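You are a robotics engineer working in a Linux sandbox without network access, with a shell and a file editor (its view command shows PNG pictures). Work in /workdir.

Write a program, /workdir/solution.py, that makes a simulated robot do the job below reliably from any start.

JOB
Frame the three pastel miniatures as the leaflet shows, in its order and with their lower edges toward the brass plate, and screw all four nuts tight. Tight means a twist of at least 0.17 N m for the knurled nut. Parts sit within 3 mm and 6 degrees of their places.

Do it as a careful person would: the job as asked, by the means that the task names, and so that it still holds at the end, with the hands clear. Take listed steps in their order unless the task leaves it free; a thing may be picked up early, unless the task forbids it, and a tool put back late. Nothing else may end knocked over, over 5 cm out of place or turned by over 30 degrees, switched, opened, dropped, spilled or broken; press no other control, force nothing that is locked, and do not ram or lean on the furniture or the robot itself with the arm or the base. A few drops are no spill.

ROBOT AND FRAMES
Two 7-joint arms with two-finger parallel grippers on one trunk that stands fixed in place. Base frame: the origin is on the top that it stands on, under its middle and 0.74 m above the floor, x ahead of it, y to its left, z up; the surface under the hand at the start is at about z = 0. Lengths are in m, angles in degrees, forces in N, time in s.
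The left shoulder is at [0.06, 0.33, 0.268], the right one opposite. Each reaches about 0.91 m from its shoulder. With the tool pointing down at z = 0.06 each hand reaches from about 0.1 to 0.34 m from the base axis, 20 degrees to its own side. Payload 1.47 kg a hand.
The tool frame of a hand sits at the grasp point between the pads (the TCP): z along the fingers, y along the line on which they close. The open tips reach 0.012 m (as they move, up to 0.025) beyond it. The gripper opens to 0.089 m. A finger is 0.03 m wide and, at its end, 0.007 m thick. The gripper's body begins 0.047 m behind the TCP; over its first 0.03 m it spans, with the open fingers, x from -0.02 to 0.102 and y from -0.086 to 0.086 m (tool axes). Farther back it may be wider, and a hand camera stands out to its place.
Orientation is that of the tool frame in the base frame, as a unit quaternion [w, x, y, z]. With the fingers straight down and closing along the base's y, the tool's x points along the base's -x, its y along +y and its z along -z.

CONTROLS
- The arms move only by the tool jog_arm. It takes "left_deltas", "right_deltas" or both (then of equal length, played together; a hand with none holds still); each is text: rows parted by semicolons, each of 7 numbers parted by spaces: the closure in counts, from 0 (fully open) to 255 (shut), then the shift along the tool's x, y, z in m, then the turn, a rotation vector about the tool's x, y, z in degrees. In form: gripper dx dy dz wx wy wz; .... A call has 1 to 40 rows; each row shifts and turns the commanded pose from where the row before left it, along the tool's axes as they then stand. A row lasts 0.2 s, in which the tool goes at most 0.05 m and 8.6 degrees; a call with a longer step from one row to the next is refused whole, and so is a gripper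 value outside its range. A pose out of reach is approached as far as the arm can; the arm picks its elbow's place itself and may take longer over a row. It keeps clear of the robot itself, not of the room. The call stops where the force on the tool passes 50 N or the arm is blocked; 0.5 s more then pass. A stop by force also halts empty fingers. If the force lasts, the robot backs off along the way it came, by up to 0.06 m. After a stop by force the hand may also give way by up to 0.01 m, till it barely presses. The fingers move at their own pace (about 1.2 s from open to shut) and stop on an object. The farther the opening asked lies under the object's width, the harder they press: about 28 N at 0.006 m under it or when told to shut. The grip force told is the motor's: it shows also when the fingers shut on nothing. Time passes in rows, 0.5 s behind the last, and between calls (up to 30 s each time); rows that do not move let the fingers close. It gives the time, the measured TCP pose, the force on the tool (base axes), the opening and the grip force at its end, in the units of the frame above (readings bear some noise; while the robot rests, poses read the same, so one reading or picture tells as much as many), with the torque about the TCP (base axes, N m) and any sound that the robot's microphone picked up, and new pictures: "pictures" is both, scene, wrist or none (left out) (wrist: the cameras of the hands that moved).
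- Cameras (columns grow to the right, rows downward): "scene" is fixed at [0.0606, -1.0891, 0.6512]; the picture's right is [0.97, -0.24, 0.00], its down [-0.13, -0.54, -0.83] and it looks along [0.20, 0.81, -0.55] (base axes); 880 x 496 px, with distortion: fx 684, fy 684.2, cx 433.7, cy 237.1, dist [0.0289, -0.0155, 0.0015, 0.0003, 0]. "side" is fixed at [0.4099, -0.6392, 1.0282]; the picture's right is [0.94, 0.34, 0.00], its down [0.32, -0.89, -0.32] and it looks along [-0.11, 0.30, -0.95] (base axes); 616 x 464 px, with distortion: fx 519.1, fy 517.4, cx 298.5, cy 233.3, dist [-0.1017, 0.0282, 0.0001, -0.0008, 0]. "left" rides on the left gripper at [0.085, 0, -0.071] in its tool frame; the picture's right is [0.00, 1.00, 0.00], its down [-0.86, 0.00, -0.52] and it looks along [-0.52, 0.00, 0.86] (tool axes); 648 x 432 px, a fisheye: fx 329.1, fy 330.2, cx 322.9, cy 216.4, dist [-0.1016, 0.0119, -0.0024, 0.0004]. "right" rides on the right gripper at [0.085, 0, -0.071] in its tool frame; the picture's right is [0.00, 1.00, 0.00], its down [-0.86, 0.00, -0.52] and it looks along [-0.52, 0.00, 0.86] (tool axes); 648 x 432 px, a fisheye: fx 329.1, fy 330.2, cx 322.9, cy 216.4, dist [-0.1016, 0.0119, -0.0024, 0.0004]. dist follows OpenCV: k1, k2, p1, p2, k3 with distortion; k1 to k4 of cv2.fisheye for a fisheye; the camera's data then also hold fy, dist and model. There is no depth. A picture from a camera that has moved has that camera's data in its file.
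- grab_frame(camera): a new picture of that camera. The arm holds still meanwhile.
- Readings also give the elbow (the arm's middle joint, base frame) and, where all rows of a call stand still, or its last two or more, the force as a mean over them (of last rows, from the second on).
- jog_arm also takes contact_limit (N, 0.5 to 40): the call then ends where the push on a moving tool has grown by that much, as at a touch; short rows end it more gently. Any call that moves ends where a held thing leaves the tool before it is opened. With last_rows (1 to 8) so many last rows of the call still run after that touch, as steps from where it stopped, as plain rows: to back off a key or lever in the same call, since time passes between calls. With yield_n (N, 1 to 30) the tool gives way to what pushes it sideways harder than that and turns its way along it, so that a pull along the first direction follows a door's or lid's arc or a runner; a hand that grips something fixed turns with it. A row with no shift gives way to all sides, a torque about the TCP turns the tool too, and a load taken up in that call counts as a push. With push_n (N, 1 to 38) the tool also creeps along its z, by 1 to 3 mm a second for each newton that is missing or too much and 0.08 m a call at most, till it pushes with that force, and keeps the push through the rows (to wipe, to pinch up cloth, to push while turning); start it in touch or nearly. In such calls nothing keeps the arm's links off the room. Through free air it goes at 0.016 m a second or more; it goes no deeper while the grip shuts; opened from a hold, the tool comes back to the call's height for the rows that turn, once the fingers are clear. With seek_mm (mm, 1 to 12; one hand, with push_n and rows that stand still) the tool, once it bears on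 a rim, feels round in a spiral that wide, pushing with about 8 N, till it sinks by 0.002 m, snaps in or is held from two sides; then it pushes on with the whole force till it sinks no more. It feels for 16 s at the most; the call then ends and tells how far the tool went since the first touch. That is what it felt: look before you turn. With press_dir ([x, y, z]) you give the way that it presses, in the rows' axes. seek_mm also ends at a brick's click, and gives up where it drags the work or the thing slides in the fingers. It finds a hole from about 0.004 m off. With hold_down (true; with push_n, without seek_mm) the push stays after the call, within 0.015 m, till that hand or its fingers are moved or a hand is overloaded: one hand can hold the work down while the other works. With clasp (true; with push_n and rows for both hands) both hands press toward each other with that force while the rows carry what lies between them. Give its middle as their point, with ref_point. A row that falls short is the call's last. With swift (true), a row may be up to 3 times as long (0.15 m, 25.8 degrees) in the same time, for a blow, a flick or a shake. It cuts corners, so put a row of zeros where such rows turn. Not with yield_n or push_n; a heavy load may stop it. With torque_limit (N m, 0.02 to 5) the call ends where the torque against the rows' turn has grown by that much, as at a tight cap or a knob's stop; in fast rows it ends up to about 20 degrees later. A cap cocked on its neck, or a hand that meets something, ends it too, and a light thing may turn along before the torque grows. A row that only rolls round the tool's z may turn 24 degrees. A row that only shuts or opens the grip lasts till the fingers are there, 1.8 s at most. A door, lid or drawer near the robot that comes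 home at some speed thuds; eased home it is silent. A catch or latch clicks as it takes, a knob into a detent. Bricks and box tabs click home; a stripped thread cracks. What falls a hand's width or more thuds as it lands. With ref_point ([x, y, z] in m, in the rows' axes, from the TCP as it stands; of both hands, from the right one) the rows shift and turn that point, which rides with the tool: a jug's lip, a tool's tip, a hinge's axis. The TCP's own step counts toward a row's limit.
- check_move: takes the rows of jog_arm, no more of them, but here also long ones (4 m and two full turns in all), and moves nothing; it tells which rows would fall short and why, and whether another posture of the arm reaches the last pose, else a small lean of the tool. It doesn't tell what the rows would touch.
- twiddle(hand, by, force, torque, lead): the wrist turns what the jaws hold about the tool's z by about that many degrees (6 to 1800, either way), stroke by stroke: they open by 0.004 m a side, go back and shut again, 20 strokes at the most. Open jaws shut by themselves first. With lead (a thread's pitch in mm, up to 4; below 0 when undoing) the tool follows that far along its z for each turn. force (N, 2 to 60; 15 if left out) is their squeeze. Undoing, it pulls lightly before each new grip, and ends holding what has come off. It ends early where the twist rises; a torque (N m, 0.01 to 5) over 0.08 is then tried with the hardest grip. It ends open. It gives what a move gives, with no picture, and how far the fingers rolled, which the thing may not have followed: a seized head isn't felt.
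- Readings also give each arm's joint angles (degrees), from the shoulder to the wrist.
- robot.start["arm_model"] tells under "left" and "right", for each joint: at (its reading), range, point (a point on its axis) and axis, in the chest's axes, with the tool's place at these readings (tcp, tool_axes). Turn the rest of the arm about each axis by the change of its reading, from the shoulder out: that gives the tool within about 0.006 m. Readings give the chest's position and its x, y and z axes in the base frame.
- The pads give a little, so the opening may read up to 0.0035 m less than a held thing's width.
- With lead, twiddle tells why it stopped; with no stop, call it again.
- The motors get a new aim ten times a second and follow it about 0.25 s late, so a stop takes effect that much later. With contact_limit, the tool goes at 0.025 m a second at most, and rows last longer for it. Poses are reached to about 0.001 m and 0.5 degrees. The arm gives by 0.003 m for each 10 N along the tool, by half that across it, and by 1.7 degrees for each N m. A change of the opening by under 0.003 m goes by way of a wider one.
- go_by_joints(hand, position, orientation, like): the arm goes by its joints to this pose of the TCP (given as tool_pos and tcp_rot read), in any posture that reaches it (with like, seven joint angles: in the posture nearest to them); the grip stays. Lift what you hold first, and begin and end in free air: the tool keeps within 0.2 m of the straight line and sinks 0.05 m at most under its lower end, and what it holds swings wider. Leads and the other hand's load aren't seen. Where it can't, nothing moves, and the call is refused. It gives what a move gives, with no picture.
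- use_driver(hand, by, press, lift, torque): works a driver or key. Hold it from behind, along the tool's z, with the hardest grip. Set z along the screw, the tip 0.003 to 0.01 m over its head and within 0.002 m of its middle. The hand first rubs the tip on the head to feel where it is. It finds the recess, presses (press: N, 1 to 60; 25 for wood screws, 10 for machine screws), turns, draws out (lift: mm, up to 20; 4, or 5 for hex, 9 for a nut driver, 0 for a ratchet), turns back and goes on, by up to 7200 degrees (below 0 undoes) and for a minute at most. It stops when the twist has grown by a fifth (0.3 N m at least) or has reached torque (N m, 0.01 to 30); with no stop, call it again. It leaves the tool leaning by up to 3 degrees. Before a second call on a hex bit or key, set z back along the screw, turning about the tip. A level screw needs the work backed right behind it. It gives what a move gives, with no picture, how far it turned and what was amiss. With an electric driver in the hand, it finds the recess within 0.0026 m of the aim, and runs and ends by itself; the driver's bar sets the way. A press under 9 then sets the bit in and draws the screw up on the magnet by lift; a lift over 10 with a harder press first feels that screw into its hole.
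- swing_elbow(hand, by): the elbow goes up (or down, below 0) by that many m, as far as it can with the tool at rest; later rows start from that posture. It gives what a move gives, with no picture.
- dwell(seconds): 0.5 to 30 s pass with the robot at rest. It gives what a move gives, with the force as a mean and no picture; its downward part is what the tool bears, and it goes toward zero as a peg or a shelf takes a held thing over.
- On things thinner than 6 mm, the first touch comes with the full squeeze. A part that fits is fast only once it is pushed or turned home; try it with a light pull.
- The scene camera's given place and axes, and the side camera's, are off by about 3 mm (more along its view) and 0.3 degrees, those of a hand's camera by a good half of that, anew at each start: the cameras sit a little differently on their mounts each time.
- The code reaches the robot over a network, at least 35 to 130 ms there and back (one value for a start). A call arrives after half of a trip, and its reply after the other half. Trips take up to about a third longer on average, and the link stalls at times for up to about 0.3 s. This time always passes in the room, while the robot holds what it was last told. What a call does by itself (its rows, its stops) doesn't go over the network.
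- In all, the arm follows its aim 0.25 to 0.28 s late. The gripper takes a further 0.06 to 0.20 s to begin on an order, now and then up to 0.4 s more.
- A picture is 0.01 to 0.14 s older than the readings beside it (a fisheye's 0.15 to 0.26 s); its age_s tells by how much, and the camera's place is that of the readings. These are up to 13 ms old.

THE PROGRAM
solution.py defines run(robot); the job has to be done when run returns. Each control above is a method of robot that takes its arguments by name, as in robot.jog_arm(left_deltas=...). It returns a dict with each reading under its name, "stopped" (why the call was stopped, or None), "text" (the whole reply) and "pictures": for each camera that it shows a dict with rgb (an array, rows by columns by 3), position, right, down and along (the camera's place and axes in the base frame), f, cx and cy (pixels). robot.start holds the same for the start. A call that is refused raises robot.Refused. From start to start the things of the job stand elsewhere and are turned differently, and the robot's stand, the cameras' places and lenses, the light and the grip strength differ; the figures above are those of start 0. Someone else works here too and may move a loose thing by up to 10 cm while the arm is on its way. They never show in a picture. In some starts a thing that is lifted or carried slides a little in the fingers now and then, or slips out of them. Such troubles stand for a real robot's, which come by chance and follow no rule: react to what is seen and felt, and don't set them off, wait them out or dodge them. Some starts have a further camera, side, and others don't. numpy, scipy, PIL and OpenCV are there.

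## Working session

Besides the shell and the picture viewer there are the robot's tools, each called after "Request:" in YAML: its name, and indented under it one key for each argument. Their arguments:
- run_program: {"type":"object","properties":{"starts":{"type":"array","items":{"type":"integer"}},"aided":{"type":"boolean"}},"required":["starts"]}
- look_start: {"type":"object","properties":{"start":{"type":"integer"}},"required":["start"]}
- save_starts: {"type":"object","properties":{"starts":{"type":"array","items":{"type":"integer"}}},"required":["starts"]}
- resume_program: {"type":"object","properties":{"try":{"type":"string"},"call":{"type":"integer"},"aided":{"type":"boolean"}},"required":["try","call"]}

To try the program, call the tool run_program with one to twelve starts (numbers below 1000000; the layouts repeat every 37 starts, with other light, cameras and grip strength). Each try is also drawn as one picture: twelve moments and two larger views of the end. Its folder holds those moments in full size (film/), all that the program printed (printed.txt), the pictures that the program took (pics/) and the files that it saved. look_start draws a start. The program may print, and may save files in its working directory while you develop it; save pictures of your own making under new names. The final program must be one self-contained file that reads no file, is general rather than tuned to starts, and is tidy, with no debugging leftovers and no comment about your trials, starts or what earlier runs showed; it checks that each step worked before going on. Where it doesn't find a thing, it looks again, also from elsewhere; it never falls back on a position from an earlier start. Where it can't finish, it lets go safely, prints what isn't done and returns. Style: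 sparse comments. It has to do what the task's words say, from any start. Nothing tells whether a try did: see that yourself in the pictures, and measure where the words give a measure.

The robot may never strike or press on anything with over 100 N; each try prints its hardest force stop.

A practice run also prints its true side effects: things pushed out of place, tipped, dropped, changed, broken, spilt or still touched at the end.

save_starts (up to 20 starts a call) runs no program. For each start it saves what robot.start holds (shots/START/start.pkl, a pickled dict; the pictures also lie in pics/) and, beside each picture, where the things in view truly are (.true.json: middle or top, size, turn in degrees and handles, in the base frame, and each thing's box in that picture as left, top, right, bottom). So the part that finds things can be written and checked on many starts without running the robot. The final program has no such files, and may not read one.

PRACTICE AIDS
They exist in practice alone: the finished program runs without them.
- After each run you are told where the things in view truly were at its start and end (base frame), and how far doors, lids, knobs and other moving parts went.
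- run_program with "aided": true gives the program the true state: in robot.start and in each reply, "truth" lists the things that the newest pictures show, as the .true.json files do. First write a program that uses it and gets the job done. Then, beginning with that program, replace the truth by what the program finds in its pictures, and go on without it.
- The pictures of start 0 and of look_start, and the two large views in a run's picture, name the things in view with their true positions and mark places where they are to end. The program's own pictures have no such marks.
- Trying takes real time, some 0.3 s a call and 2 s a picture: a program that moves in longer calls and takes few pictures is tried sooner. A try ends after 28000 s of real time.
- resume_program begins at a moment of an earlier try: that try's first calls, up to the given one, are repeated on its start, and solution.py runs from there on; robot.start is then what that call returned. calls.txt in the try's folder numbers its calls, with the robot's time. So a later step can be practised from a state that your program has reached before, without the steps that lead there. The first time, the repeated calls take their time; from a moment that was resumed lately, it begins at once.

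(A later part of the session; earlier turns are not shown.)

```bash
cd /workdir; cat dev/p8_handle.py
```

```text
# ---------------------------------------------------------------- picking up and putting down

class Grip:
    """A way to hold a part: the tool's pose in the part's frame and the width between the pads."""

    def __init__(self, kind, yaw, pitch, slide, height, corner):
        w, l, t = SIZE[kind]
        lengthwise = kind == "miniature" and yaw % 180 == 0
        self.width, self.pitch = l if lengthwise else w, pitch
        R = downward(yaw) @ rot(Y, pitch)
        tips = rot(Z, yaw) @ X * slide * (w if lengthwise else l) + (height - t) * Z
        tips += corner * np.sign(R[2, 0]) * R[:, 0] + (0.005 if abs(pitch) > 60 else 0) * R[:, 2]
        self.T = pose(tips - reach(self.width) * R[:, 2], R)
        self.cost = abs(pitch) / 15 + 6 * abs(slide) + 120 * height + 20 * corner + 0.8 * lengthwise
        # A steeply held nut is let go leaning, and settles by itself.
        self.lean = turned_about(-t / 2 * Z, R[:, 1], -np.sign(pitch) * np.clip(abs(pitch) - 45, 0, 35))


def all_grips(kind):
    yaws = {"miniature": (90, 270, 0, 180), "bar": (90, 270), "nut": range(0, 360, 15)}[kind]
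    slides = (0,) if kind == "nut" else (0, 0.15, -0.15, 0.3, -0.3)
    ways = [way for way in itertools.product(yaws, range(-45, 46, 15), slides, (0.004, 0.0065), (0, 0.01))
            if way[1] or not way[4]]
    if kind == "nut":
        ways += itertools.product(yaws, (60, -60, 75, -75, 90, -90), slides, (0.007, 0.011), (0,))
    return sorted((Grip(kind, *way) for way in ways), key=lambda grip: grip.cost)


GRIPS = {kind: all_grips(kind) for kind in ("miniature", "bar", "nut")}


def backed(T, distance):
    return T @ pose([0, 0, -distance])


def loaded_shape(kind, width, hold):
    return np.vstack([hand_balls(width), placed(hold, part_balls(kind))])


class Pick:
    def __init__(self, hand, grip, opening, grasp, exits):
        self.hand, self.grip, self.opening, self.grasp, self.exits = hand, grip, opening, grasp, exits
        self.hover, self.first, self.last = raised(backed(grasp, 0.05), 0.03), None, None


class Handler(Scout):
    CARRY, DROP = 0.08, 0.011

    def approach(self, part, hand, grip, space):
        """How the hand can come in for this grip and get the part out again, if there is room."""
        grasp = part.T @ grip.T
        if space.tool_room(grasp, hand_balls(grip.width)) < 0.001:
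            return None
        if any(distance < 0.006 and angle < 20 for distance, angle in (gap(grasp, T) for T in self.failed)):
            return None
        for opening in np.minimum(grip.width + np.array([0.022, 0.013, 0.008]), OPEN):
            shape = hand_balls(opening)
            if all(space.tool_room(backed(grasp, back), shape) > 0.001 for back in (0, 0.012, 0.025, 0.05)):
                break
        else:
            return None
        laden = loaded_shape(part.kind, grip.width, inv(grip.T))
        for aside in (0, 0.012, -0.012, 0.022, -0.022):
            out = raised(shifted(grasp, aside * self.board[:3, 0]), 0.005)
            if all(space.tool_room(raised(out, up), laden) > 0.002 for up in (0.004, 0.012, 0.02, 0.03, 0.045)):
                top = raised(out, self.CARRY + SIZE[part.kind][2] - part.T[2, 3])
                pick = Pick(hand, grip, opening, grasp, [raised(grasp, 0.005), out, top] if aside else [top])
                pick.first = space.posture([pick.hover, grasp, top], shape)
                if pick.first is not None:
                    pick.last = space.follow(pick.first, [grasp, top])[-1]
                    return pick
                break
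        return None

    def delivery(self, part, hold, width, goals, space, q, drop=0.0):
        """The first goal, raised by drop at most, at which a hand that holds the part so has room to let go."""
        laden = loaded_shape(part.kind, width, hold)
        shape = loaded_shape(part.kind, width + 0.005, hold) if drop else hand_balls(width + 0.005)
        for goal in goals:
            for height in np.arange(0, drop + 1e-4, 0.0015):
                T = raised(goal, height) @ inv(hold)
                if space.tool_room(T, shape) > 0.0005:
                    if space.carry(q, space.chain.forward(q)[0], [self.above(part, goal) @ inv(hold), T], laden):
                        return raised(goal, height)
                    break
        return None

    def above(self, part, goal):
        return raised(goal, self.CARRY + SIZE[part.kind][2] - goal[2, 3])

    def free_spots(self, part, hand):
        """Flat, open places within easy reach of this hand and of the one that works at the frame."""
        w, l, t = SIZE[part.kind]
        radius = np.hypot(w, l) / 2
        boxes = self.fixtures()[2:] + self.frame_boxes() + self.part_boxes(part)
        points = sheet(self.board @ pose([0.1, -0.16, 0]), 0.42, 0.22, 0.02).reshape(-1, 3)
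        off = self.off_board(points).max(1)
        points[:, 2] = np.where(off < 0, BOARD_TOP, 0) + t
        spans = [np.linalg.norm((points - h.chain.shoulder)[:, :2], axis=1) for h in (self.main, hand)]
        good = (np.abs(off) > radius + 0.006) & (spans[0] > 0.27) & (spans[0] < 0.66) & (spans[1] > 0.25)
        spots = []
        for point, span in zip(points[good], np.abs(np.array(spans) - 0.44).max(0)[good]):
            ball = np.array([[*point, radius]])
            room = min(room_to_boxes(ball, boxes), room_to_balls(ball, MAST) - 0.06)
            if room > 0.008:
                spots.append((span - 4 * min(room, 0.035), point))
        return [pose(point, rot(Z, yaw)) for _, point in sorted(spots, key=lambda s: s[0])[:40:4]
                for yaw in range(0, 360, 45)]

    def picks(self, part, seats):
        """Ways to pick the part up, with whether it can go straight to a seat or must be laid down first."""
        main, spaces = self.main, {hand: self.space(hand, part, alone=True) for hand in self.hands}
        if part.kind != "nut" or tilt_of(part.T) < 5:
            for grip in GRIPS[part.kind]:
                if grip.cost > 3 or (part.kind == "nut" and grip.pitch):
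                    continue
                pick = self.approach(part, main, grip, spaces[main])
                if pick and self.delivery(part, inv(grip.T), grip.width, seats, spaces[main], pick.last) is not None:
                    yield pick, True
        spots = {hand: self.free_spots(part, hand) for hand in self.hands}
        for grip, hand in itertools.product(GRIPS[part.kind], self.by_reach(part.T[:3, 3])):
            pick = self.approach(part, hand, grip, spaces[hand])
            if pick and self.delivery(part, inv(grip.T), grip.width, [T @ grip.lean for T in spots[hand]],
                                      spaces[hand], pick.last, self.DROP) is not None:
                yield pick, False

    def seats(self, part):
        """Where the part may go, as the frame now lies; turned copies where its symmetry allows."""
        t = SIZE[part.kind][2]
        if part.kind == "miniature":
            places = [pose([WINDOW_X[ORDER.index(part.name)], WINDOW_Y, t - WINDOW_DEPTH])]
        elif part.kind == "bar":
            places = [pose([x, 0, t], rot(Z, yaw)) for x in (STUDS[0, 0], STUDS[1, 0]) for yaw in (0, 180)]
        else:
            places = [pose([*stud, t + STUD_TOP - MAT_TOP], rot(Z, yaw)) for stud in STUDS for yaw in range(0, 360, 45)]
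        taken = [p.seat[:2, 3] for p in self.parts if p.kind == part.kind and p.seat is not None and p is not part]
        return [self.frame @ T for T in places if all(np.linalg.norm(T[:2, 3] - at) > 0.02 for at in taken)]

    def reach_for(self, part):
        """Brings a hand over the part; tells how it will take it, and whether it can then go straight to a seat."""
        for pick, direct in itertools.islice(self.picks(part, self.seats(part)), 12):
            self.park(self.other(pick.hand))
            pick.hand.open(pick.opening)
            if self.go(pick.hand, pick.hover, pick.grasp, pick.exits[-1]):
                return pick, direct
        raise Trouble(f"no hand can get at the {part.name}")

    def sidestep(self, hand):
        space, shape = self.space(hand), hand.shape()
        for side in (0.05, -0.05, 0.025, -0.025):
            T = raised(hand.aim @ pose([0, side, 0]), 0.01)
            q = hand.chain.solve(T, hand.joints)
            if q is not None and space.arm_room(q, shape, 0.012) > 0:
                return hand.move(T, step=0.04)

    def take(self, part):
        """Picks the part up; gives the hand, and whether it can go straight to a seat."""
        earlier = self.look_round(part.middle) if part.kind == "nut" and tilt_of(part.T) > 5 else []
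        if part not in self.parts:
            raise Trouble(f"the {part.name} is not where it was seen")
        pick, direct = self.reach_for(part)
        hand, grip, planned = pick.hand, pick.grip, part.T
        views = [self.look(hand)]
        self.sidestep(hand)
        views.append(self.look(hand))
        self.locate(part, views, earlier)
        self.notice(views, part.middle, 0.13, but=part)
        pick, expected = self.approach(part, hand, grip, self.space(hand, part)), part.T
        if not pick or gap(planned, expected)[1] > 25:
            raise Trouble(f"the {part.name} needs another grip")
        hand.open(pick.opening)
        hand.move(pick.hover, backed(pick.grasp, 0.05), backed(pick.grasp, 0.028), step=0.03)
        self.locate(part, [self.look(hand)], views + earlier)
        if np.linalg.norm(part.middle - middle_of(part.kind, expected)) > 0.003 or gap(expected, part.T)[1] > 10:
            raise Trouble(f"the {part.name} is not where it was seen")
        grasp = part.T @ grip.T
        self.failed.append(grasp)
        hand.move(backed(grasp, 0.026))
        if hand.feel(grasp, 4) > 0.002:
            raise Trouble(f"the fingers met something on their way to the {part.name}")
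        hand.open(grip.width - 0.01, rows=3)
        if not hand.holds or abs(hand.read("opening") - grip.width + 0.001) > 0.003:
            raise Trouble(f"the fingers did not close on the {part.name}")
        self.failed.pop()
        hand.load, hand.hold, hand.grip, part.T = part, inv(hand.aim) @ part.T, grip, None
        hand.move(raised(hand.aim, 0.004), *pick.exits, step=0.012)
        return hand, direct

    def gauge(self, hand, view):
        """Measures how the part lies between the pads, where it may have slid and turned."""
        part, hold = hand.load, hand.hold
        pivot = pose(apply(hold, [0, 0, -SIZE[part.kind][2] / 2]))
        outline, best = outline_at(inv(pivot) @ hold, OUTLINES[part.kind]), (view.tool @ pivot, 0.0)
        for x, z, pitch in sorted(itertools.product((0, 0.006, -0.006, 0.012, -0.012), (0, 0.005), (0, 0.2, -0.2)),
                                  key=lambda slide: abs(slide[0]) + abs(slide[1]) + abs(slide[2]) / 30):
            start = view.tool @ pivot @ twist([x, 0, z, 0, pitch, 0])
            best = max(best, fit([view], start, outline, other_colour, [0.004, 0.0005, 0.002, 0.5, 5, 0.5], (12, 6, 3)),
                       key=lambda found: found[1])
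            if best[1] > 0.8:
                break
        if best[1] < 0.6:
            raise Trouble(f"the {part.name} cannot be made out in the fingers")
        hand.hold = inv(view.tool) @ best[0] @ inv(pivot) @ hold

    def let_go(self, hand, by):
        part, T = hand.load, hand.pose @ hand.hold
        hand.open(hand.read("opening") + by, rows=2)
        part.T = T
        hand.move(backed(hand.aim, 0.02), raised(backed(hand.aim, 0.03), 0.055), step=0.02)

    def lay_down(self, hand):
        part, grip = hand.load, hand.grip
        spots = [T @ grip.lean for T in self.free_spots(part, hand)]
        goal = self.delivery(part, hand.hold, grip.width, spots, self.space(hand), hand.joints, self.DROP)
        if goal is None:
            raise Trouble(f"there is no place to lay the {part.name} down")
        self.carry(hand, self.above(part, goal) @ inv(hand.hold), goal @ inv(hand.hold))
        self.gauge(hand, self.look(hand))
        T = goal @ inv(hand.hold)
        hand.move(raised(T, 0.012), step=0.025)
        hand.feel(raised(T, -0.002), 3)
        self.let_go(hand, 0.012)
        part.T = self.resting(part.kind, part.middle, heading(part.T[:3, 0]))[0]

    def line_up(self, hand, entry):
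        """Brings the held part to just above where it enters its seat; gives the seat in the frame's axes."""
        part = hand.load
        goal = self.delivery(part, hand.hold, hand.grip.width, self.seats(part), self.space(hand), hand.joints)
        if goal is None:
            raise Trouble(f"the {part.name} cannot reach its seat")
        seat = inv(self.frame) @ goal
        self.carry(hand, self.above(part, goal) @ inv(hand.hold), goal @ inv(hand.hold))
        for height in (0.012, 0.004):
            view = self.look(hand)
            self.gauge(hand, view)
            self.check_frame([view])
            hand.move(raised(self.frame @ seat, entry + height) @ inv(hand.hold), step=0.015)
        return seat

    def insert(self, hand):
        part = hand.load
        entry = WINDOW_DEPTH if part.kind == "miniature" else STUD_TOP - MAT_TOP
        for _ in range(3):
            seat = self.line_up(hand, entry)
            goal = self.frame @ seat @ inv(hand.hold)
            hand.feel(raised(goal, -0.003), 6)
            if part.kind == "bar" and hand.pose[2, 3] - goal[2, 3] > 0.0018:
                hand.press(6, 18)
            if hand.pose[2, 3] - goal[2, 3] < 0.0018:
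                break
            hand.move(self.above(part, self.frame @ seat) @ inv(hand.hold), step=0.01)
        else:
            raise Trouble(f"the {part.name} does not go into its seat")
        hand.move(raised(hand.aim, 0.0005))
        self.let_go(hand, 0.007 if part.kind == "miniature" else 0.005)
        part.seat = seat
        self.check_seats(hand)
        if part.seat is None:
            raise Trouble(f"the {part.name} does not lie in its seat")

    def sits(self, part, views):
        hiders = [p.box() for p in self.parts if p.T is not None and p is not part and p.kind != "pane"]
        T, support = fit(views, part.T, OUTLINES[part.kind], other_colour, [0.003, 0.003, 0, 0, 0, 3], (6, 3, 3),
                         hiders + self.frame_boxes())
        if part.kind == "miniature":
            name, T = name_picture(views, T, self.grey) or (None, T)
            support *= name == part.name
        distance, angle = gap(T, part.T)
        return support > 0.55 and distance < 0.003 and angle < 5

    def check_seats(self, hand):
        """Looks the frame over; a part that does not show in its seat from two sides counts as loose again."""
        doubted = [p for p in self.parts if p.seat is not None and p.kind in ("miniature", "bar")]
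        for x, distance in ((0, 0.19), (0.06, 0.22), (-0.06, 0.22)):
            view = self.look_at(hand, apply(self.frame, [x, 0, 0]), distance)
            if view:
                self.check_frame([view])
                doubted = [part for part in doubted if not self.sits(part, [view])]
                if not doubted:
                    return
        for part in doubted:
            part.seat = None

    def screw_on(self, hand):
        nut = hand.load
        for _ in range(3):
            seat = self.line_up(hand, 0)
            goal, free = self.frame @ seat @ inv(hand.hold), hand.strain()
            hand.feel(raised(goal, -0.006), 5)
            hand.press(5, 6)
            if hand.pose[2, 3] < goal[2, 3] - 0.001:
                break
            # A nut that the thread has caught holds the hand back.
            hand.move(raised(hand.aim, 0.004))
            if hand.strain()[2] < free[2] - 0.9:
                hand.move(raised(hand.aim, -0.004))
                break
            hand.move(self.above(nut, self.frame @ seat) @ inv(hand.hold), step=0.01)
        else:
            raise Trouble("the nut does not go onto its stud")
        middle = middle_of("nut", hand.pose @ hand.hold)
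        hand.open(SIZE["nut"][0] + 0.009, rows=3)
        nut.seat = raised(seat, SIZE["bar"][2] + SIZE["pane"][2] - STUD_TOP + MAT_TOP)
        nut.T = self.frame @ nut.seat
        hand.move(self.over_nut(middle, self.entered(nut), heading(hand.aim[:3, 0])), step=0.003)
        self.tighten(hand, nut)

    @staticmethod
    def entered(nut):
        return nut.T[2, 3] + THREAD_TURNS * THREAD_PITCH

    @staticmethod
    def over_nut(middle, top, yaw):
        return pose([*middle[:2], top - SIZE["nut"][2] + 0.004 + reach(SIZE["nut"][0])], downward(yaw))

    def tighten(self, hand, nut):
        rolled, stopped = 0, ""
        while not stopped and rolled < 360 * (THREAD_TURNS + 2):
            reply = hand.call("twiddle", hand=hand.side, by=float(np.clip(360 * THREAD_TURNS - rolled, 180, 900)),
                              force=15, torque=TWIST, lead=1000 * THREAD_PITCH)
            rolled, stopped = rolled + max(reply["fingers rolled"], 30), reply["stopped"] or ""
        hand.aim, hand.asked = hand.pose, hand.read("opening")
        hand.move(raised(hand.aim, 0.06), step=0.015)
        nut.tight = "rose to the torque" in stopped and rolled > 360 * (THREAD_TURNS - 1)
        if not nut.tight:
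            raise Trouble(f"the nut is not tight after {rolled / 360:.1f} turns ({stopped or 'no rise of the twist'})")
```

```bash
cd /workdir; cat dev/p9_job.py
```

```text
# ---------------------------------------------------------------- the pane

class EdgeGrip:
    """Holds the pane by its near edge, one finger under it, skewed so that the wrist keeps clear of the robot.

    The lower finger's deeper side crosses that edge at x, with its tip in by depth."""
    WIDE, SHUT = 0.056, SIZE["pane"][2]

    def __init__(self, skew, side, x, depth):
        self.skew, self.side, self.x, self.depth = skew, side, x, depth
        ahead = rot(Z, -skew) @ Y
        self.R = from_axes(np.cross(-side * Z, ahead), -side * Z, ahead)
        self.T = self.tool(np.eye(4), 0, self.SHUT, depth)

    @classmethod
    def planned(cls, skew, shift):
        side, slant = np.sign(skew), np.radians(skew)
        return cls(skew, side, shift - side * 0.015 / np.cos(slant), 0.021 + 0.015 * abs(np.tan(slant)))

    def as_held(self, hold):
        tool = inv(hold)
        tip = apply(tool, [-0.015, 0, reach(self.SHUT)])
        depth = (tip[1] + SIZE["pane"][1] / 2) / tool[1, 2]
        return EdgeGrip(90 - heading(tool[:3, 2]), self.side, tip[0] - depth * tool[0, 2], depth)

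    def tool(self, pane, dip, opening, depth):
        edge = pose([self.x, -SIZE["pane"][1] / 2, -self.SHUT], rot(np.cross(Z, self.R[:, 2]), dip) @ self.R)
        return pane @ edge @ pose([0.015, -self.side * opening / 2, depth - reach(opening)])

    def path(self, pane, hinge, keys):
        """Tool poses and openings through keys of the pane's tilt, the fingers' dip, opening and depth."""
        keys = np.array(keys, float)
        steps = [np.linspace(a, b, 2 + int(np.max(np.abs(b - a) / [1.5, 2, 0.004, 0.002])))[1:]
                 for a, b in zip(keys, keys[1:])]
        return [(self.tool(tipped(pane, hinge, tilt), dip, opening, depth), opening)
                for tilt, dip, opening, depth in np.vstack([keys[:1], *steps])]

    def lift(self, pane):
        return self.path(pane, 0.035, [(0, 26, self.WIDE, self.depth), (5, 17, self.WIDE, self.depth),
                                       (15, 0, self.WIDE, self.depth), (15, 0, 0.012, self.depth)])

    def taking(self, pane):
        outside, lift = self.tool(pane, 26, self.WIDE, -0.012), self.lift(pane)
        return [raised(outside, 0.04), outside, lift[0][0], lift[-1][0], raised(lift[-1][0], 0.08)]

    def putting(self, seat):
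        down = self.lowering(seat)
        return [over_studs(seat, 0.06) @ self.T, down[0][0], down[-1][0], backed(down[-1][0], 0.04)]

    def lowering(self, seat):
        return self.path(seat, 0.058, [(TILT, 0, self.SHUT, self.depth), (TILT, 6, 0.016, self.depth),
                                       (TILT - 0.5, 14, 0.036, self.depth - 0.004), (8, 20, 0.052, 0.016),
                                       (0, 27, 0.052, 0.009)])


TILT = 12
PANE_SEAT = pose([0, 0, SIZE["bar"][2] + SIZE["pane"][2]])


def tipped(pane, hinge, tilt):
    """The pane with its near edge raised about a line on its underside."""
    return pane @ turned_about([0, hinge, -SIZE["pane"][2]], X, -tilt)


def over_studs(seat, height):
    """The tipped pane with its far holes straight over their studs."""
    T, hole = tipped(seat, 0.058, TILT), [0, STUDS[1, 1], -SIZE["pane"][2] / 2]
    return shifted(T, (apply(seat, hole) - apply(T, hole)) * [1, 1, 0] + height * Z)


class Framer(Handler):
    def pane_plan(self):
        """The hand and grip with the most room to take the pane to the studs, and the pane as it faces them."""
        plans, pane, seat = [], self.pane, self.frame @ PANE_SEAT
        for shift in (0, 0.012, -0.012, 0.025, -0.025):
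            for hand, turn, skew in itertools.product(self.hands, (0, 180), (10, 20, 28, 35, -10, -20, -28, -35)):
                grip, space = EdgeGrip.planned(skew, shift), self.space(hand, pane, alone=True)
                T, wide = pane.T @ pose(R=rot(Z, turn)), hand_balls(grip.WIDE)
                take, put = grip.taking(T), grip.putting(seat)
                if min(space.tool_room(at, wide) for at in take[1:3]) < 0.002:
                    continue
                first = space.posture(take, wide)
                found = first is not None and space.carry(space.follow(first, take)[-1], take[-1], put,
                                                          loaded_shape("pane", grip.SHUT, inv(grip.T)))
                if found:
                    room = min(space.ease(first, take), space.ease(found[1], put), 0.025)
                    plans.append((room - 0.0005 * len(found[0]) - abs(skew) / 9000, hand, grip, T))
            if plans and max(plan[0] for plan in plans) > 0.008:
                break
        if not plans:
            raise Trouble("no hand can take the pane to the frame")
        return max(plans, key=lambda plan: plan[0])[1:]

    def take_pane(self):
        pane, views = self.pane, []
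        for point in apply(pane.T, [[0, 0, 0], [0.08, 0, 0], [-0.08, 0, 0]]):
            hand = self.by_reach(point)[0]
            self.park(self.other(hand))
            views += filter(None, [self.look_at(hand, point, 0.2)])
        self.notice(views, pane.middle, 0.22)
        if not self.find_pane(views) and not self.find_pane(self.look_round(pane.middle)):
            raise Trouble("the pane is not to be seen")
        hand, grip, pane.T = self.pane_plan()
        self.park(self.other(hand))
        hand.open(grip.WIDE)
        _, outside, under, *_ = poses = grip.taking(pane.T)
        if not self.go(hand, *poses):
            raise Trouble("the hand has no way to the pane")
        hand.move(raised(outside, -0.003))
        if hand.feel(raised(under, -0.003), 4) > 0.002:
            raise Trouble("the finger met something on its way under the pane")
        hand.follow(grip.lift(pane.T))
        hand.open(0, rows=3)
        if not hand.holds:
            raise Trouble("the fingers did not close on the pane")
        hand.load, hand.hold, hand.grip, pane.T = pane, inv(grip.T) @ pose([0, 0.008, 0]), grip, None
        hand.move(poses[-1], step=0.012)
        return hand

    def fit_pane(self, views, guess, doubt):
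        """Finds the pane by those of its edges that do not show against the frame."""
        solid = np.vstack([rectangle(0, 0, 0.1312, 0.0612, z)[:, 0] for z in (-0.015, 0)]
                          + [rectangle(0, 0, 0.129, 0.059, SIZE["bar"][2])[:, 0]])
        views, best = [view.without(apply(self.frame, solid)) for view in views], (guess, 0.0)
        for off in sorted(itertools.product((0, 1, -1), (0, 1, -1, 2, -2), (0, 1, -1)), key=np.linalg.norm):
            start = guess @ pose([0.006 * off[0], 0.006 * off[1], 0], rot(Z, 3 * off[2]))
            best = max(best, fit(views, start, pane_outline, veiled_inside, doubt, (12, 6, 3), faint=0.04),
                       key=lambda found: found[1])
            if best[1] > 0.7:
                break
        return best

    def watch_pane(self, hand):
        """The other hand measures the held pane and the frame in the same pictures, from over each far corner."""
        T, watcher, views = hand.pose @ hand.hold, self.other(hand), []
        for side in sorted((1, -1), key=lambda side: np.linalg.norm(apply(T, side * X) - watcher.aim[:3, 3])):
            corner = apply(T, [[0.13 * side, 0.06, 0], [0.13 * side, 0.02, 0], [0.09 * side, 0.06, 0]])
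            tries = (self.look_from(watcher, apply(self.frame, [x * side, 0.015, 0.18]), corner)
                     for x in (0.085, 0.04, 0, -0.04))
            views += itertools.islice(filter(None, tries), 1)
        self.check_frame(views)
        T, support = self.fit_pane(views, T, [0.01, 0.01, 0.002, 1.5, 1, 5])
        if support < 0.5:
            raise Trouble("the pane cannot be made out in the fingers")
        hand.hold = inv(hand.pose) @ T

    def hook_pane(self, hand, seat):
        """Lets the far holes down on their studs; tells whether both went on."""
        hand.move(over_studs(seat, 0.015) @ inv(hand.hold))
        free = hand.strain()
        for _ in range(4):
            short = hand.feel(over_studs(seat, 0.001) @ inv(hand.hold), 4)
            push = hand.strain() - free
            if push[2] > 2.5 or abs(push[3:] @ seat[:3, 1]) > 0.22:
                return False
            if short < 0.001:
                return True
        return False

    def lay_pane(self, hand):
        pane, grip = hand.load, hand.grip
        self.carry(hand, *grip.putting(self.frame @ PANE_SEAT))
        hand.move(over_studs(self.frame @ PANE_SEAT, 0.028) @ inv(hand.hold), step=0.015)
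        self.watch_pane(hand)
        for aside in (0, 0, -0.001, 0.001, -0.002, 0.002):
            hand.move(over_studs(self.frame @ PANE_SEAT, 0.017) @ inv(hand.hold), step=0.015)
            self.watch_pane(hand)
            self.park(self.other(hand))
            seat = self.frame @ PANE_SEAT @ pose([0, aside, 0])
            if self.hook_pane(hand, seat):
                break
        else:
            raise Trouble("the pane does not go onto the studs")
        down = grip.as_held(hand.hold).lowering(seat)
        hand.load = None
        hand.follow(down)
        pane.T = seat
        self.withdraw(hand)
        toucher, height = self.touch(PANE_SEAT[:3, 3], 5)
        self.withdraw(toucher)
        if abs(height) > 0.0025:
            raise Trouble("the pane does not lie on the bars")
        pane.seat = PANE_SEAT

    def touch(self, point, force):
        """How far above this point on the frame the shut fingers first meet something."""
        hand, point = self.main, apply(self.frame, point)
        self.park(self.other(hand))
        hand.open(0.002)
        outward = heading(point - hand.chain.shoulder)
        for turn in (0, 90, -90, 180):
            T = pose(point + reach(0.002) * Z, downward(outward + turn))
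            if self.go(hand, raised(T, 0.04), T):
                hand.move(raised(T, 0.018))
                hand.feel(raised(T, -0.004), force)
                return hand, hand.pose[2, 3] - T[2, 3]
        raise Trouble("no hand can get over the frame")

    def withdraw(self, hand):
        """Backs the empty hand out from between the parts, and up."""
        if hand.holds:
            hand.open(hand.read("opening") + 0.012, rows=2)
        if hand.pose[2, 3] < 0.1:
            with contextlib.suppress(Trouble):
                hand.move(backed(hand.aim, 0.024), step=0.01)
            hand.move(raised(hand.aim, 0.045), step=0.015)

    def empty_hands(self):
        for hand in self.hands:
            if hand.load:
                with contextlib.suppress(Trouble):
                    hand.move(self.above(hand.load, hand.aim @ hand.hold) @ inv(hand.hold), step=0.012)
                    self.lay_down(hand)
            with contextlib.suppress(Trouble):
                self.withdraw(hand)

    def mount(self, name):
        """Puts one more part of this name in its place, looking and trying again when something goes wrong."""
        seated = len(self.seated(name))
        for attempt in range(10):
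            part = None
            try:
                if name == "pane":
                    self.lay_pane(self.take_pane())
                    return
                known = self.find(name)
                part = known[attempt // 3 % len(known)]
                hand, direct = self.take(part)
                if not direct:
                    self.lay_down(hand)
                    continue
                self.screw_on(hand) if name == "nut" else self.insert(hand)
                return
            except Trouble as trouble:
                print(f"Trying again: {trouble}.")
                self.empty_hands()
                if part in self.loose():
                    self.look_round(part.middle)
                if len(self.seated(name)) > seated:
                    return
        raise Trouble(f"the {name} could not be put in")

    def seated(self, name):
        return [p for p in self.parts if p.name == name and p.seat is not None]

    def assemble(self):
        self.survey()
        for name in (*ORDER, "bar", "bar", "pane", "nut", "nut", "nut", "nut"):
            self.mount(name)


def run(robot):
    framer = Framer(robot)
    try:
        framer.assemble()
    except Trouble as trouble:
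        print(f"Stopped: {trouble}.")
        framer.empty_hands()
    framer.park(framer.main)
```

```bash
cd /workdir; cat dev/dbg.py dev/trace.py dev/mk.sh dev/sum.sh dev/lg.sh dev/lib.py; ls runs; nproc; free -g
```

```text
# ================================================================ development harness (not in the final file)
import pickle as _pk, time as _time, sys as _sys, traceback as _tb, builtins as _b
np.set_printoptions(precision=4, suppress=True, linewidth=220)
_log = open('log.txt', 'w'); _LOG = []; _TRUTH = {}; _T0 = _time.time(); _BENCH = []
def say(*a):
    _log.write(' '.join(str(x) for x in a) + '\n'); _log.flush()
def print(*a):
    say('PRINT', *a); _b.print(*a)
def _where(n=4):
    return '<'.join(f.name for f in _tb.extract_stack()[::-1][2:2+n] if not f.name.startswith('_'))
_N = [0]
class _Counted:
    def __init__(s, robot): s.r, s.Refused, s.start = robot, robot.Refused, dict(robot.start)
    def __getattr__(s, n):
        def f(**kw):
            r = getattr(s.r, n)(**kw); _N[0] += 1; return r
        return f
def checkpoint(tag, **extra):
    b = _BENCH[0]
    st = dict(bench={k: v for k, v in vars(b).items() if k not in ('robot', 'left', 'right', 'hands')}, n=_N[0], extra=extra, arm_model=b.robot.start['arm_model'],
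              hands=[{k: v for k, v in vars(h).items() if k not in ('robot', 'readings', 'chain', 'load', 'waits')} for h in b.hands],
              loads=[b.parts.index(h.load) if h.load else None for h in b.hands])
    st['bench']['parts'] = [vars(p) for p in b.parts]; st['bench'].pop('pane')
    for d in st['hands']: g = d['grip']; d['grip'] = g and (type(g).__name__, vars(g))
    _pk.dump(st, open('state_%d.pkl' % _N[0], 'wb')); say('CHECKPOINT', _N[0], tag)
def restore(robot, cls, path):
    st = _pk.load(open('/workdir/runs/' + path, 'rb')); robot.start = dict(robot.start); robot.start['arm_model'] = st['arm_model']
    b = cls(robot); _N[0] = st['n']; vars(b).update(st['bench']); b.parts = []
    for d in st['bench']['parts']:
        b.parts.append(Part(d['kind'], d['name'])); vars(b.parts[-1]).update(d)
    for h, d, l in zip(b.hands, st['hands'], st['loads']):
        vars(h).update(d); h.load = None if l is None else b.parts[l]
        if h.grip: g = object.__new__(globals()[h.grip[0]]); vars(g).update(h.grip[1]); h.grip = g
    b.pane = [p for p in b.parts if p.kind == 'pane'][0]
    return b, st['extra']
_call0 = Hand.call
def _call(self, control, **kw):
    try:
        r = _call0(self, control, **kw)
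    except Trouble as e:
        say('   !!', self.side[0], control, str(e)[:200], _where(), 'o', self.read('opening'), self.pose[:3, 3]); raise
    if control != 'dwell':
        extra = {k: v for k, v in r.items() if not k.startswith(('left_', 'right_', 'chest', 'text', 'time', 'truth', 'pictures', 'stopped', 'left joints', 'right joints'))}
        st = r['stopped'] or ''
        say('   ', self.side[0], control[:3], '#%d %.0fs' % (_N[0], r['time']), self.pose[:3, 3], 'o%.4f' % self.read('opening'), 'F', self.read('ft_force'),
            np.round(np.degrees(self.joints)).astype(int) if control[:2] == 'go' else '', 'TOUCH' if 'changed by as much' in st else st[:150], extra or '', _where())
    return r
Hand.call = _call
_look0 = Hand.look
def _look(self):
    got = {}
    robot = self.robot
    class Tap:
        Refused = robot.Refused
        def __getattr__(s, n): return getattr(robot, n)
        def grab_frame(s, **kw):
            got['r'] = robot.grab_frame(**kw); return got['r']
    self.robot = Tap()
    try: v = _look0(self)
    finally: self.robot = robot
    p = dict(got['r']['pictures'][self.side]); p['rgb'] = cv2.imencode('.png', np.ascontiguousarray(p['rgb']))[1]
    tr = got['r'].get('truth'); tr = tr.get('things') if isinstance(tr, dict) else tr
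    if tr: _TRUTH['now'] = tr
    b = _BENCH[0] if _BENCH else None
    v.n = len(_LOG)
    rec = dict(n=len(_LOG), tag=_where(6), side=self.side, T=self.pose, mount=self.mount, opening=self.read('opening'), pic=p, truth=tr, time=self.readings['time'],
               load=self.load and self.load.name, hold=self.hold, frame=b and b.frame, board=b and b.board,
               parts=b and [(q.kind, q.name, q.T, q.seat is not None) for q in b.parts],
               robot=b and np.vstack([MAST, b.other(self).balls(True), self.balls()[:26]]))
    _LOG.append(rec['n'])
    with open('log.pkl', 'ab') as f: _pk.dump(rec, f)
    say('    view', rec['n'], self.side[0], rec['tag'])
    return v
Hand.look = _look
_init0 = Bench.__init__
def _init(self, robot):
    _init0(self, _Counted(robot)); _BENCH[:] = [self]
Bench.__init__ = _init
def err(A,B):
    D=inv(B)@A; return np.r_[D[:3,3]*1000,np.degrees(rotvec(D[:3,:3]))].round(2)
def tell(*words):
    say('   TRUTH',[(t['name'][:7],t['centre'],t['yaw'],t['tilt']) for t in _TRUTH.get('now',[]) if any(w in t['name'] for w in words)])

def _wrap(cls,name,after=None,before=None):
    f=getattr(cls,name)
    def g(self,*a,**k):
        if before: before(self,*a,**k)
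        try: r=f(self,*a,**k)
        except Trouble as e:
            if not getattr(e,'told',0): say('TROUBLE in',name,e); e.told=1
            raise
        if after: after(self,r,*a,**k)
        return r
    g.__name__='_g'; g.__code__=g.__code__.replace(co_name='_g'); setattr(cls,name,g)
def _true(kind,T):
    c=[t for t in _TRUTH.get('now',[]) if kind_of({'spacer':'bar','knurled':'nut','acrylic':'pane'}.get(t['name'].split()[0],t['name'].split()[0]))==kind]
    if not c or T is None: return ''
    m=middle_of(kind,T); t=min(c,key=lambda t:np.linalg.norm(m-t['centre'])); return 'off %s yaw %.0f/%.0f tilt %.0f/%d'%((1000*(m-t['centre'])).round(1),heading(T[:3,0]),t['yaw'],tilt_of(T),t['tilt'])
_wrap(Framer,'mount',before=lambda s,n:say('MOUNT',n),after=lambda s,r,n:checkpoint('mounted '+n))
_wrap(Scout,'survey',after=lambda s,r:(say('PANE',err(s.pane.T,s.stand),'BOARD',err(s.board,level(s.frame,0)),s.leaflet is not None),checkpoint('surveyed')))
_wrap(Scout,'notice',after=lambda s,r,*a,**k:say('  loose',' '.join('%s%s%s'%(p.name[:3],(1000*p.middle).round().astype(int),'t%.0f'%tilt_of(p.T) if tilt_of(p.T)>1 else '') for p in s.loose())))
_wrap(Scout,'locate',after=lambda s,r,p,*a:say('  located',p.name,_true(p.kind,p.T)))
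_wrap(Scout,'find_pane',after=lambda s,r,*a:say('  pane found',r,_true('pane',s.pane.T)))
_wrap(Handler,'take',after=lambda s,r,p:say('TOOK',p.name,r[0].side,r[0].grip.pitch,'%.1f'%r[0].grip.cost,r[1]))
_wrap(Handler,'gauge',before=lambda s,h,v:setattr(h,'h0',h.hold),after=lambda s,r,h,v:say('  gauged',err(h.pose@h.hold,h.pose@h.h0),_true(h.load.kind,h.pose@h.hold)))
_wrap(Handler,'sits',after=lambda s,r,p,v:r or say('  NOT SITTING',p.name,_true(p.kind,p.T)))
_wrap(Framer,'watch_pane',before=lambda s,h:setattr(h,'h0',h.hold),after=lambda s,r,h:say('  watched',err(h.pose@h.hold,h.pose@h.h0),_true('pane',h.pose@h.hold)))
_wrap(Framer,'hook_pane',after=lambda s,r,*a:say('HOOKED',r))
_wrap(Framer,'take_pane',after=lambda s,r:(say('TOOK pane',r.side,r.grip.skew),checkpoint('pane held')))
_wrap(Framer,'touch',after=lambda s,r,*a:say('TOUCH height',r[1]))
for _n in ('insert','screw_on','lay_down','lay_pane','look_round','check_seats'): _wrap(Framer,_n,before=lambda s,*a,_n=_n:say('  >',_n))
_run0=run
def run(robot):
    try: _run0(robot)
    except Exception: say('CRASH',_tb.format_exc()); _b.print('CRASH',_tb.format_exc()[-300:])
    say('END real %.0fs'%(_time.time()-_T0))
cd /workdir/dev; cat p[0-9]_*.py dbg.py "$@" > ../solution.py; cd ..; python3 -m py_compile solution.py
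# sum.sh RUNGLOB : the story of each run
for d in /workdir/runs/$1; do echo "== $(basename $d)"; grep -E "^(TROUBLE|CRASH|PRINT|END|HOOKED|TOUCH|PANE|  NOT|${2:-zzz})" $d/log.txt | grep -v "^PRINT Trying" | cut -c1-${W:-170}; grep -c "^CHECKPOINT.*mounted" $d/log.txt; done
# lg.sh run pattern before after
grep -m${5:-1} -B$3 -A$4 -- "$2" /workdir/runs/$1/log.txt | sed -E "s/\{\"(left|right) joints allow[^}]*\}//; s/ +/ /g; s/<run<<module>|<run//; s/np.float64//g; s/([0-9]\.[0-9]{4})[0-9]+/\1/g" | cut -c1-${W:-200}
import pickle,sys,os,glob,time,json
sys.path.insert(0,'/workdir/dev')
from mont import mont
exec(''.join(open(f).read() for f in sorted(glob.glob('/workdir/dev/p[0-9]_*.py'))))
np.set_printoptions(precision=3,suppress=True,linewidth=200)
def records(run):
    out=[]
    with open(glob.glob(f'/workdir/runs/{run}/log.pkl')[0],'rb') as f:
        while True:
            try: out.append(pickle.load(f))
            except EOFError: return out
def mkview(r,mount=None):
    p=dict(r['pic']); p['rgb']=cv2.imdecode(p['rgb'],1)
    v=View(p,r['T']@(r['mount'] if mount is None else mount)); v.tool=r['T']; v.n=r['n']
    v.blank(placed(r['T'],hand_balls(r['opening'])))
    if r.get('robot') is not None: v.blank(r['robot'])
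    return v
def bgr(im): return np.clip(im,0,255).astype(np.uint8)[...,::-1].copy()
def show(run,idx,cols=3,scale=1,out='/workdir/v/a.png',mask=False):
    R=records(run); ims=[]
    for i in idx:
        v=mkview(R[i]); im=v.rgb.copy()
        if mask: im[v.usable==0]+=(60,0,0)
        ims.append(bgr(im))
    mont(ims,cols,out,scale,list(idx))
def overlay(v,items,centre,size=0.09,px=420,gamma=0.6):
    """crop of a view round a 3D point, with outlines drawn"""
    c=v.project(centre); d=np.linalg.norm(centre-v.eye); half=min(size/d*v.focal[0]*0.6,260); k=px/2/half
    M=np.array([[k,0,px/2-k*c[0]],[0,k,px/2-k*c[1]]])
    im=cv2.warpAffine(bgr(255*(v.rgb/255)**gamma),M,(px,px),flags=cv2.INTER_CUBIC)
    for T,outline,col in items:
        e=outline(apply(inv(T),v.eye)); p=v.project(apply(T,e[:,0])); ok=v.shows(p)
        for q in (p[ok]@M[:,:2].T+M[:,2]): cv2.circle(im,(int(q[0]*8),int(q[1]*8)),8,col,-1,cv2.LINE_AA,3)
    return im
def err(A,B):
    D=inv(B)@A; return np.r_[D[:3,3]*1000,np.degrees(rotvec(D[:3,:3]))]
class _B(Bench):
    def __init__(s,r): s.board=r['board']; s.frame=r['frame']
exec(open('/workdir/dev/aid.py').read().split('def truth_parts')[0])
def rec_truth(r):
    b=_B(r); return [truth_pose(b,t) for t in r['truth'] if t['name'].split()[0] in ORDER+('spacer','knurled')]
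def shape_fit(sets,make,p0,doubt,contrast=other_colour,free=(0,1,5),faint=0.1,rounds=4):
    """sets: [(views,T)]; make(p)->outline with fixed point count; returns p"""
    p=np.array(p0,float); sets=[list(s) for s in sets]
    for it in range(rounds):
        A=np.zeros((len(p),len(p))); g=np.zeros(len(p)); rs=[]
        for s in sets:
            views,T=s; T,su=fit(views,T,make(p),contrast,doubt,(4,3),faint=faint); s[1]=T
            if su<0.6: continue
            Js=[];ys=[];ws=[]
            for v in views:
                eye=apply(inv(T),v.eye); e0=make(p)(eye); f=find_edges(v,T,make(p),contrast,3,())
                if f is None: continue
                P0=apply(T,e0[:,0]); idx=np.array([np.argmin(np.abs(P0-q).sum(1)) for q in f[0]])
                D=[]
                for k in range(len(p)):
                    e1=make(p+np.eye(len(p))[k]*1e-7)(eye)
                    D.append((((apply(T,e1[:,0])-P0)/1e-7)[idx]*f[1]).sum(1) if len(e1)==len(e0) else np.zeros(len(idx)))
                off,tr=pick_edges(f[2],f[3],f[4],np.zeros(len(idx)),0.8,faint)
                Js.append(np.c_[motion_rows(f[0],f[1],T)[:,list(free)],np.array(D).T]); ys.append(off); ws.append(tr/(1+(off/0.7)**2)**2)
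            J=np.vstack(Js); y=np.concatenate(ys); w=np.concatenate(ws); H=J.T@(w[:,None]*J)+np.eye(J.shape[1])*1e-3; b=J.T@(w*y); n=len(free)
            K=H[n:,:n]@np.linalg.inv(H[:n,:n]); A+=H[n:,n:]-K@H[:n,n:]; g+=b[n:]-K@b[:n]; rs.append(np.sqrt((w*y*y).sum()/w.sum()))
        p=p+np.linalg.solve(A+np.eye(len(p))*1e5,g); print(len(rs),'rms %.3f'%np.mean(rs),p*1000)
    return p,sets
def take_sets(runs):
    out=[]
    for run in runs:
        R=records(run)
        for i,r in enumerate(R[:-3]):
            if R[i+3]['load'] and all('take' in x['tag'] and not x['load'] for x in R[i:i+3]):
                name=R[i+3]['load']; T=min((T for n,T in rec_truth(R[i+2]) if n==name),key=lambda T:np.linalg.norm(T[:3,3]-R[i+2]['T'][:3,3]))
                out.append((run,i,name,[mkview(x) for x in R[i:i+3]],T))
    return out
003_start0
004_start0
005_start0
006_start32
007_start32
008_start11
008_start27
009_start11
009_start27
009_start4
010_start0
010_start1
010_start4
010_start5
011_start0
012_start1
013_start1
014_start0
014_start1
014_start4
015_start1
016_start4
017_start4
018_start1
019_start4
020_start0
021_start0
022_start0
023_start0
024_start10
024_start12
024_start15
024_start20
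024_start23
024_start26
024_start3
024_start33
024_start35
024_start6
025_start0
025_start5
2
               total        used        free      shared  buff/cache   available
Mem:               3           0           3           0           0           3
Swap:              0           0           0
```

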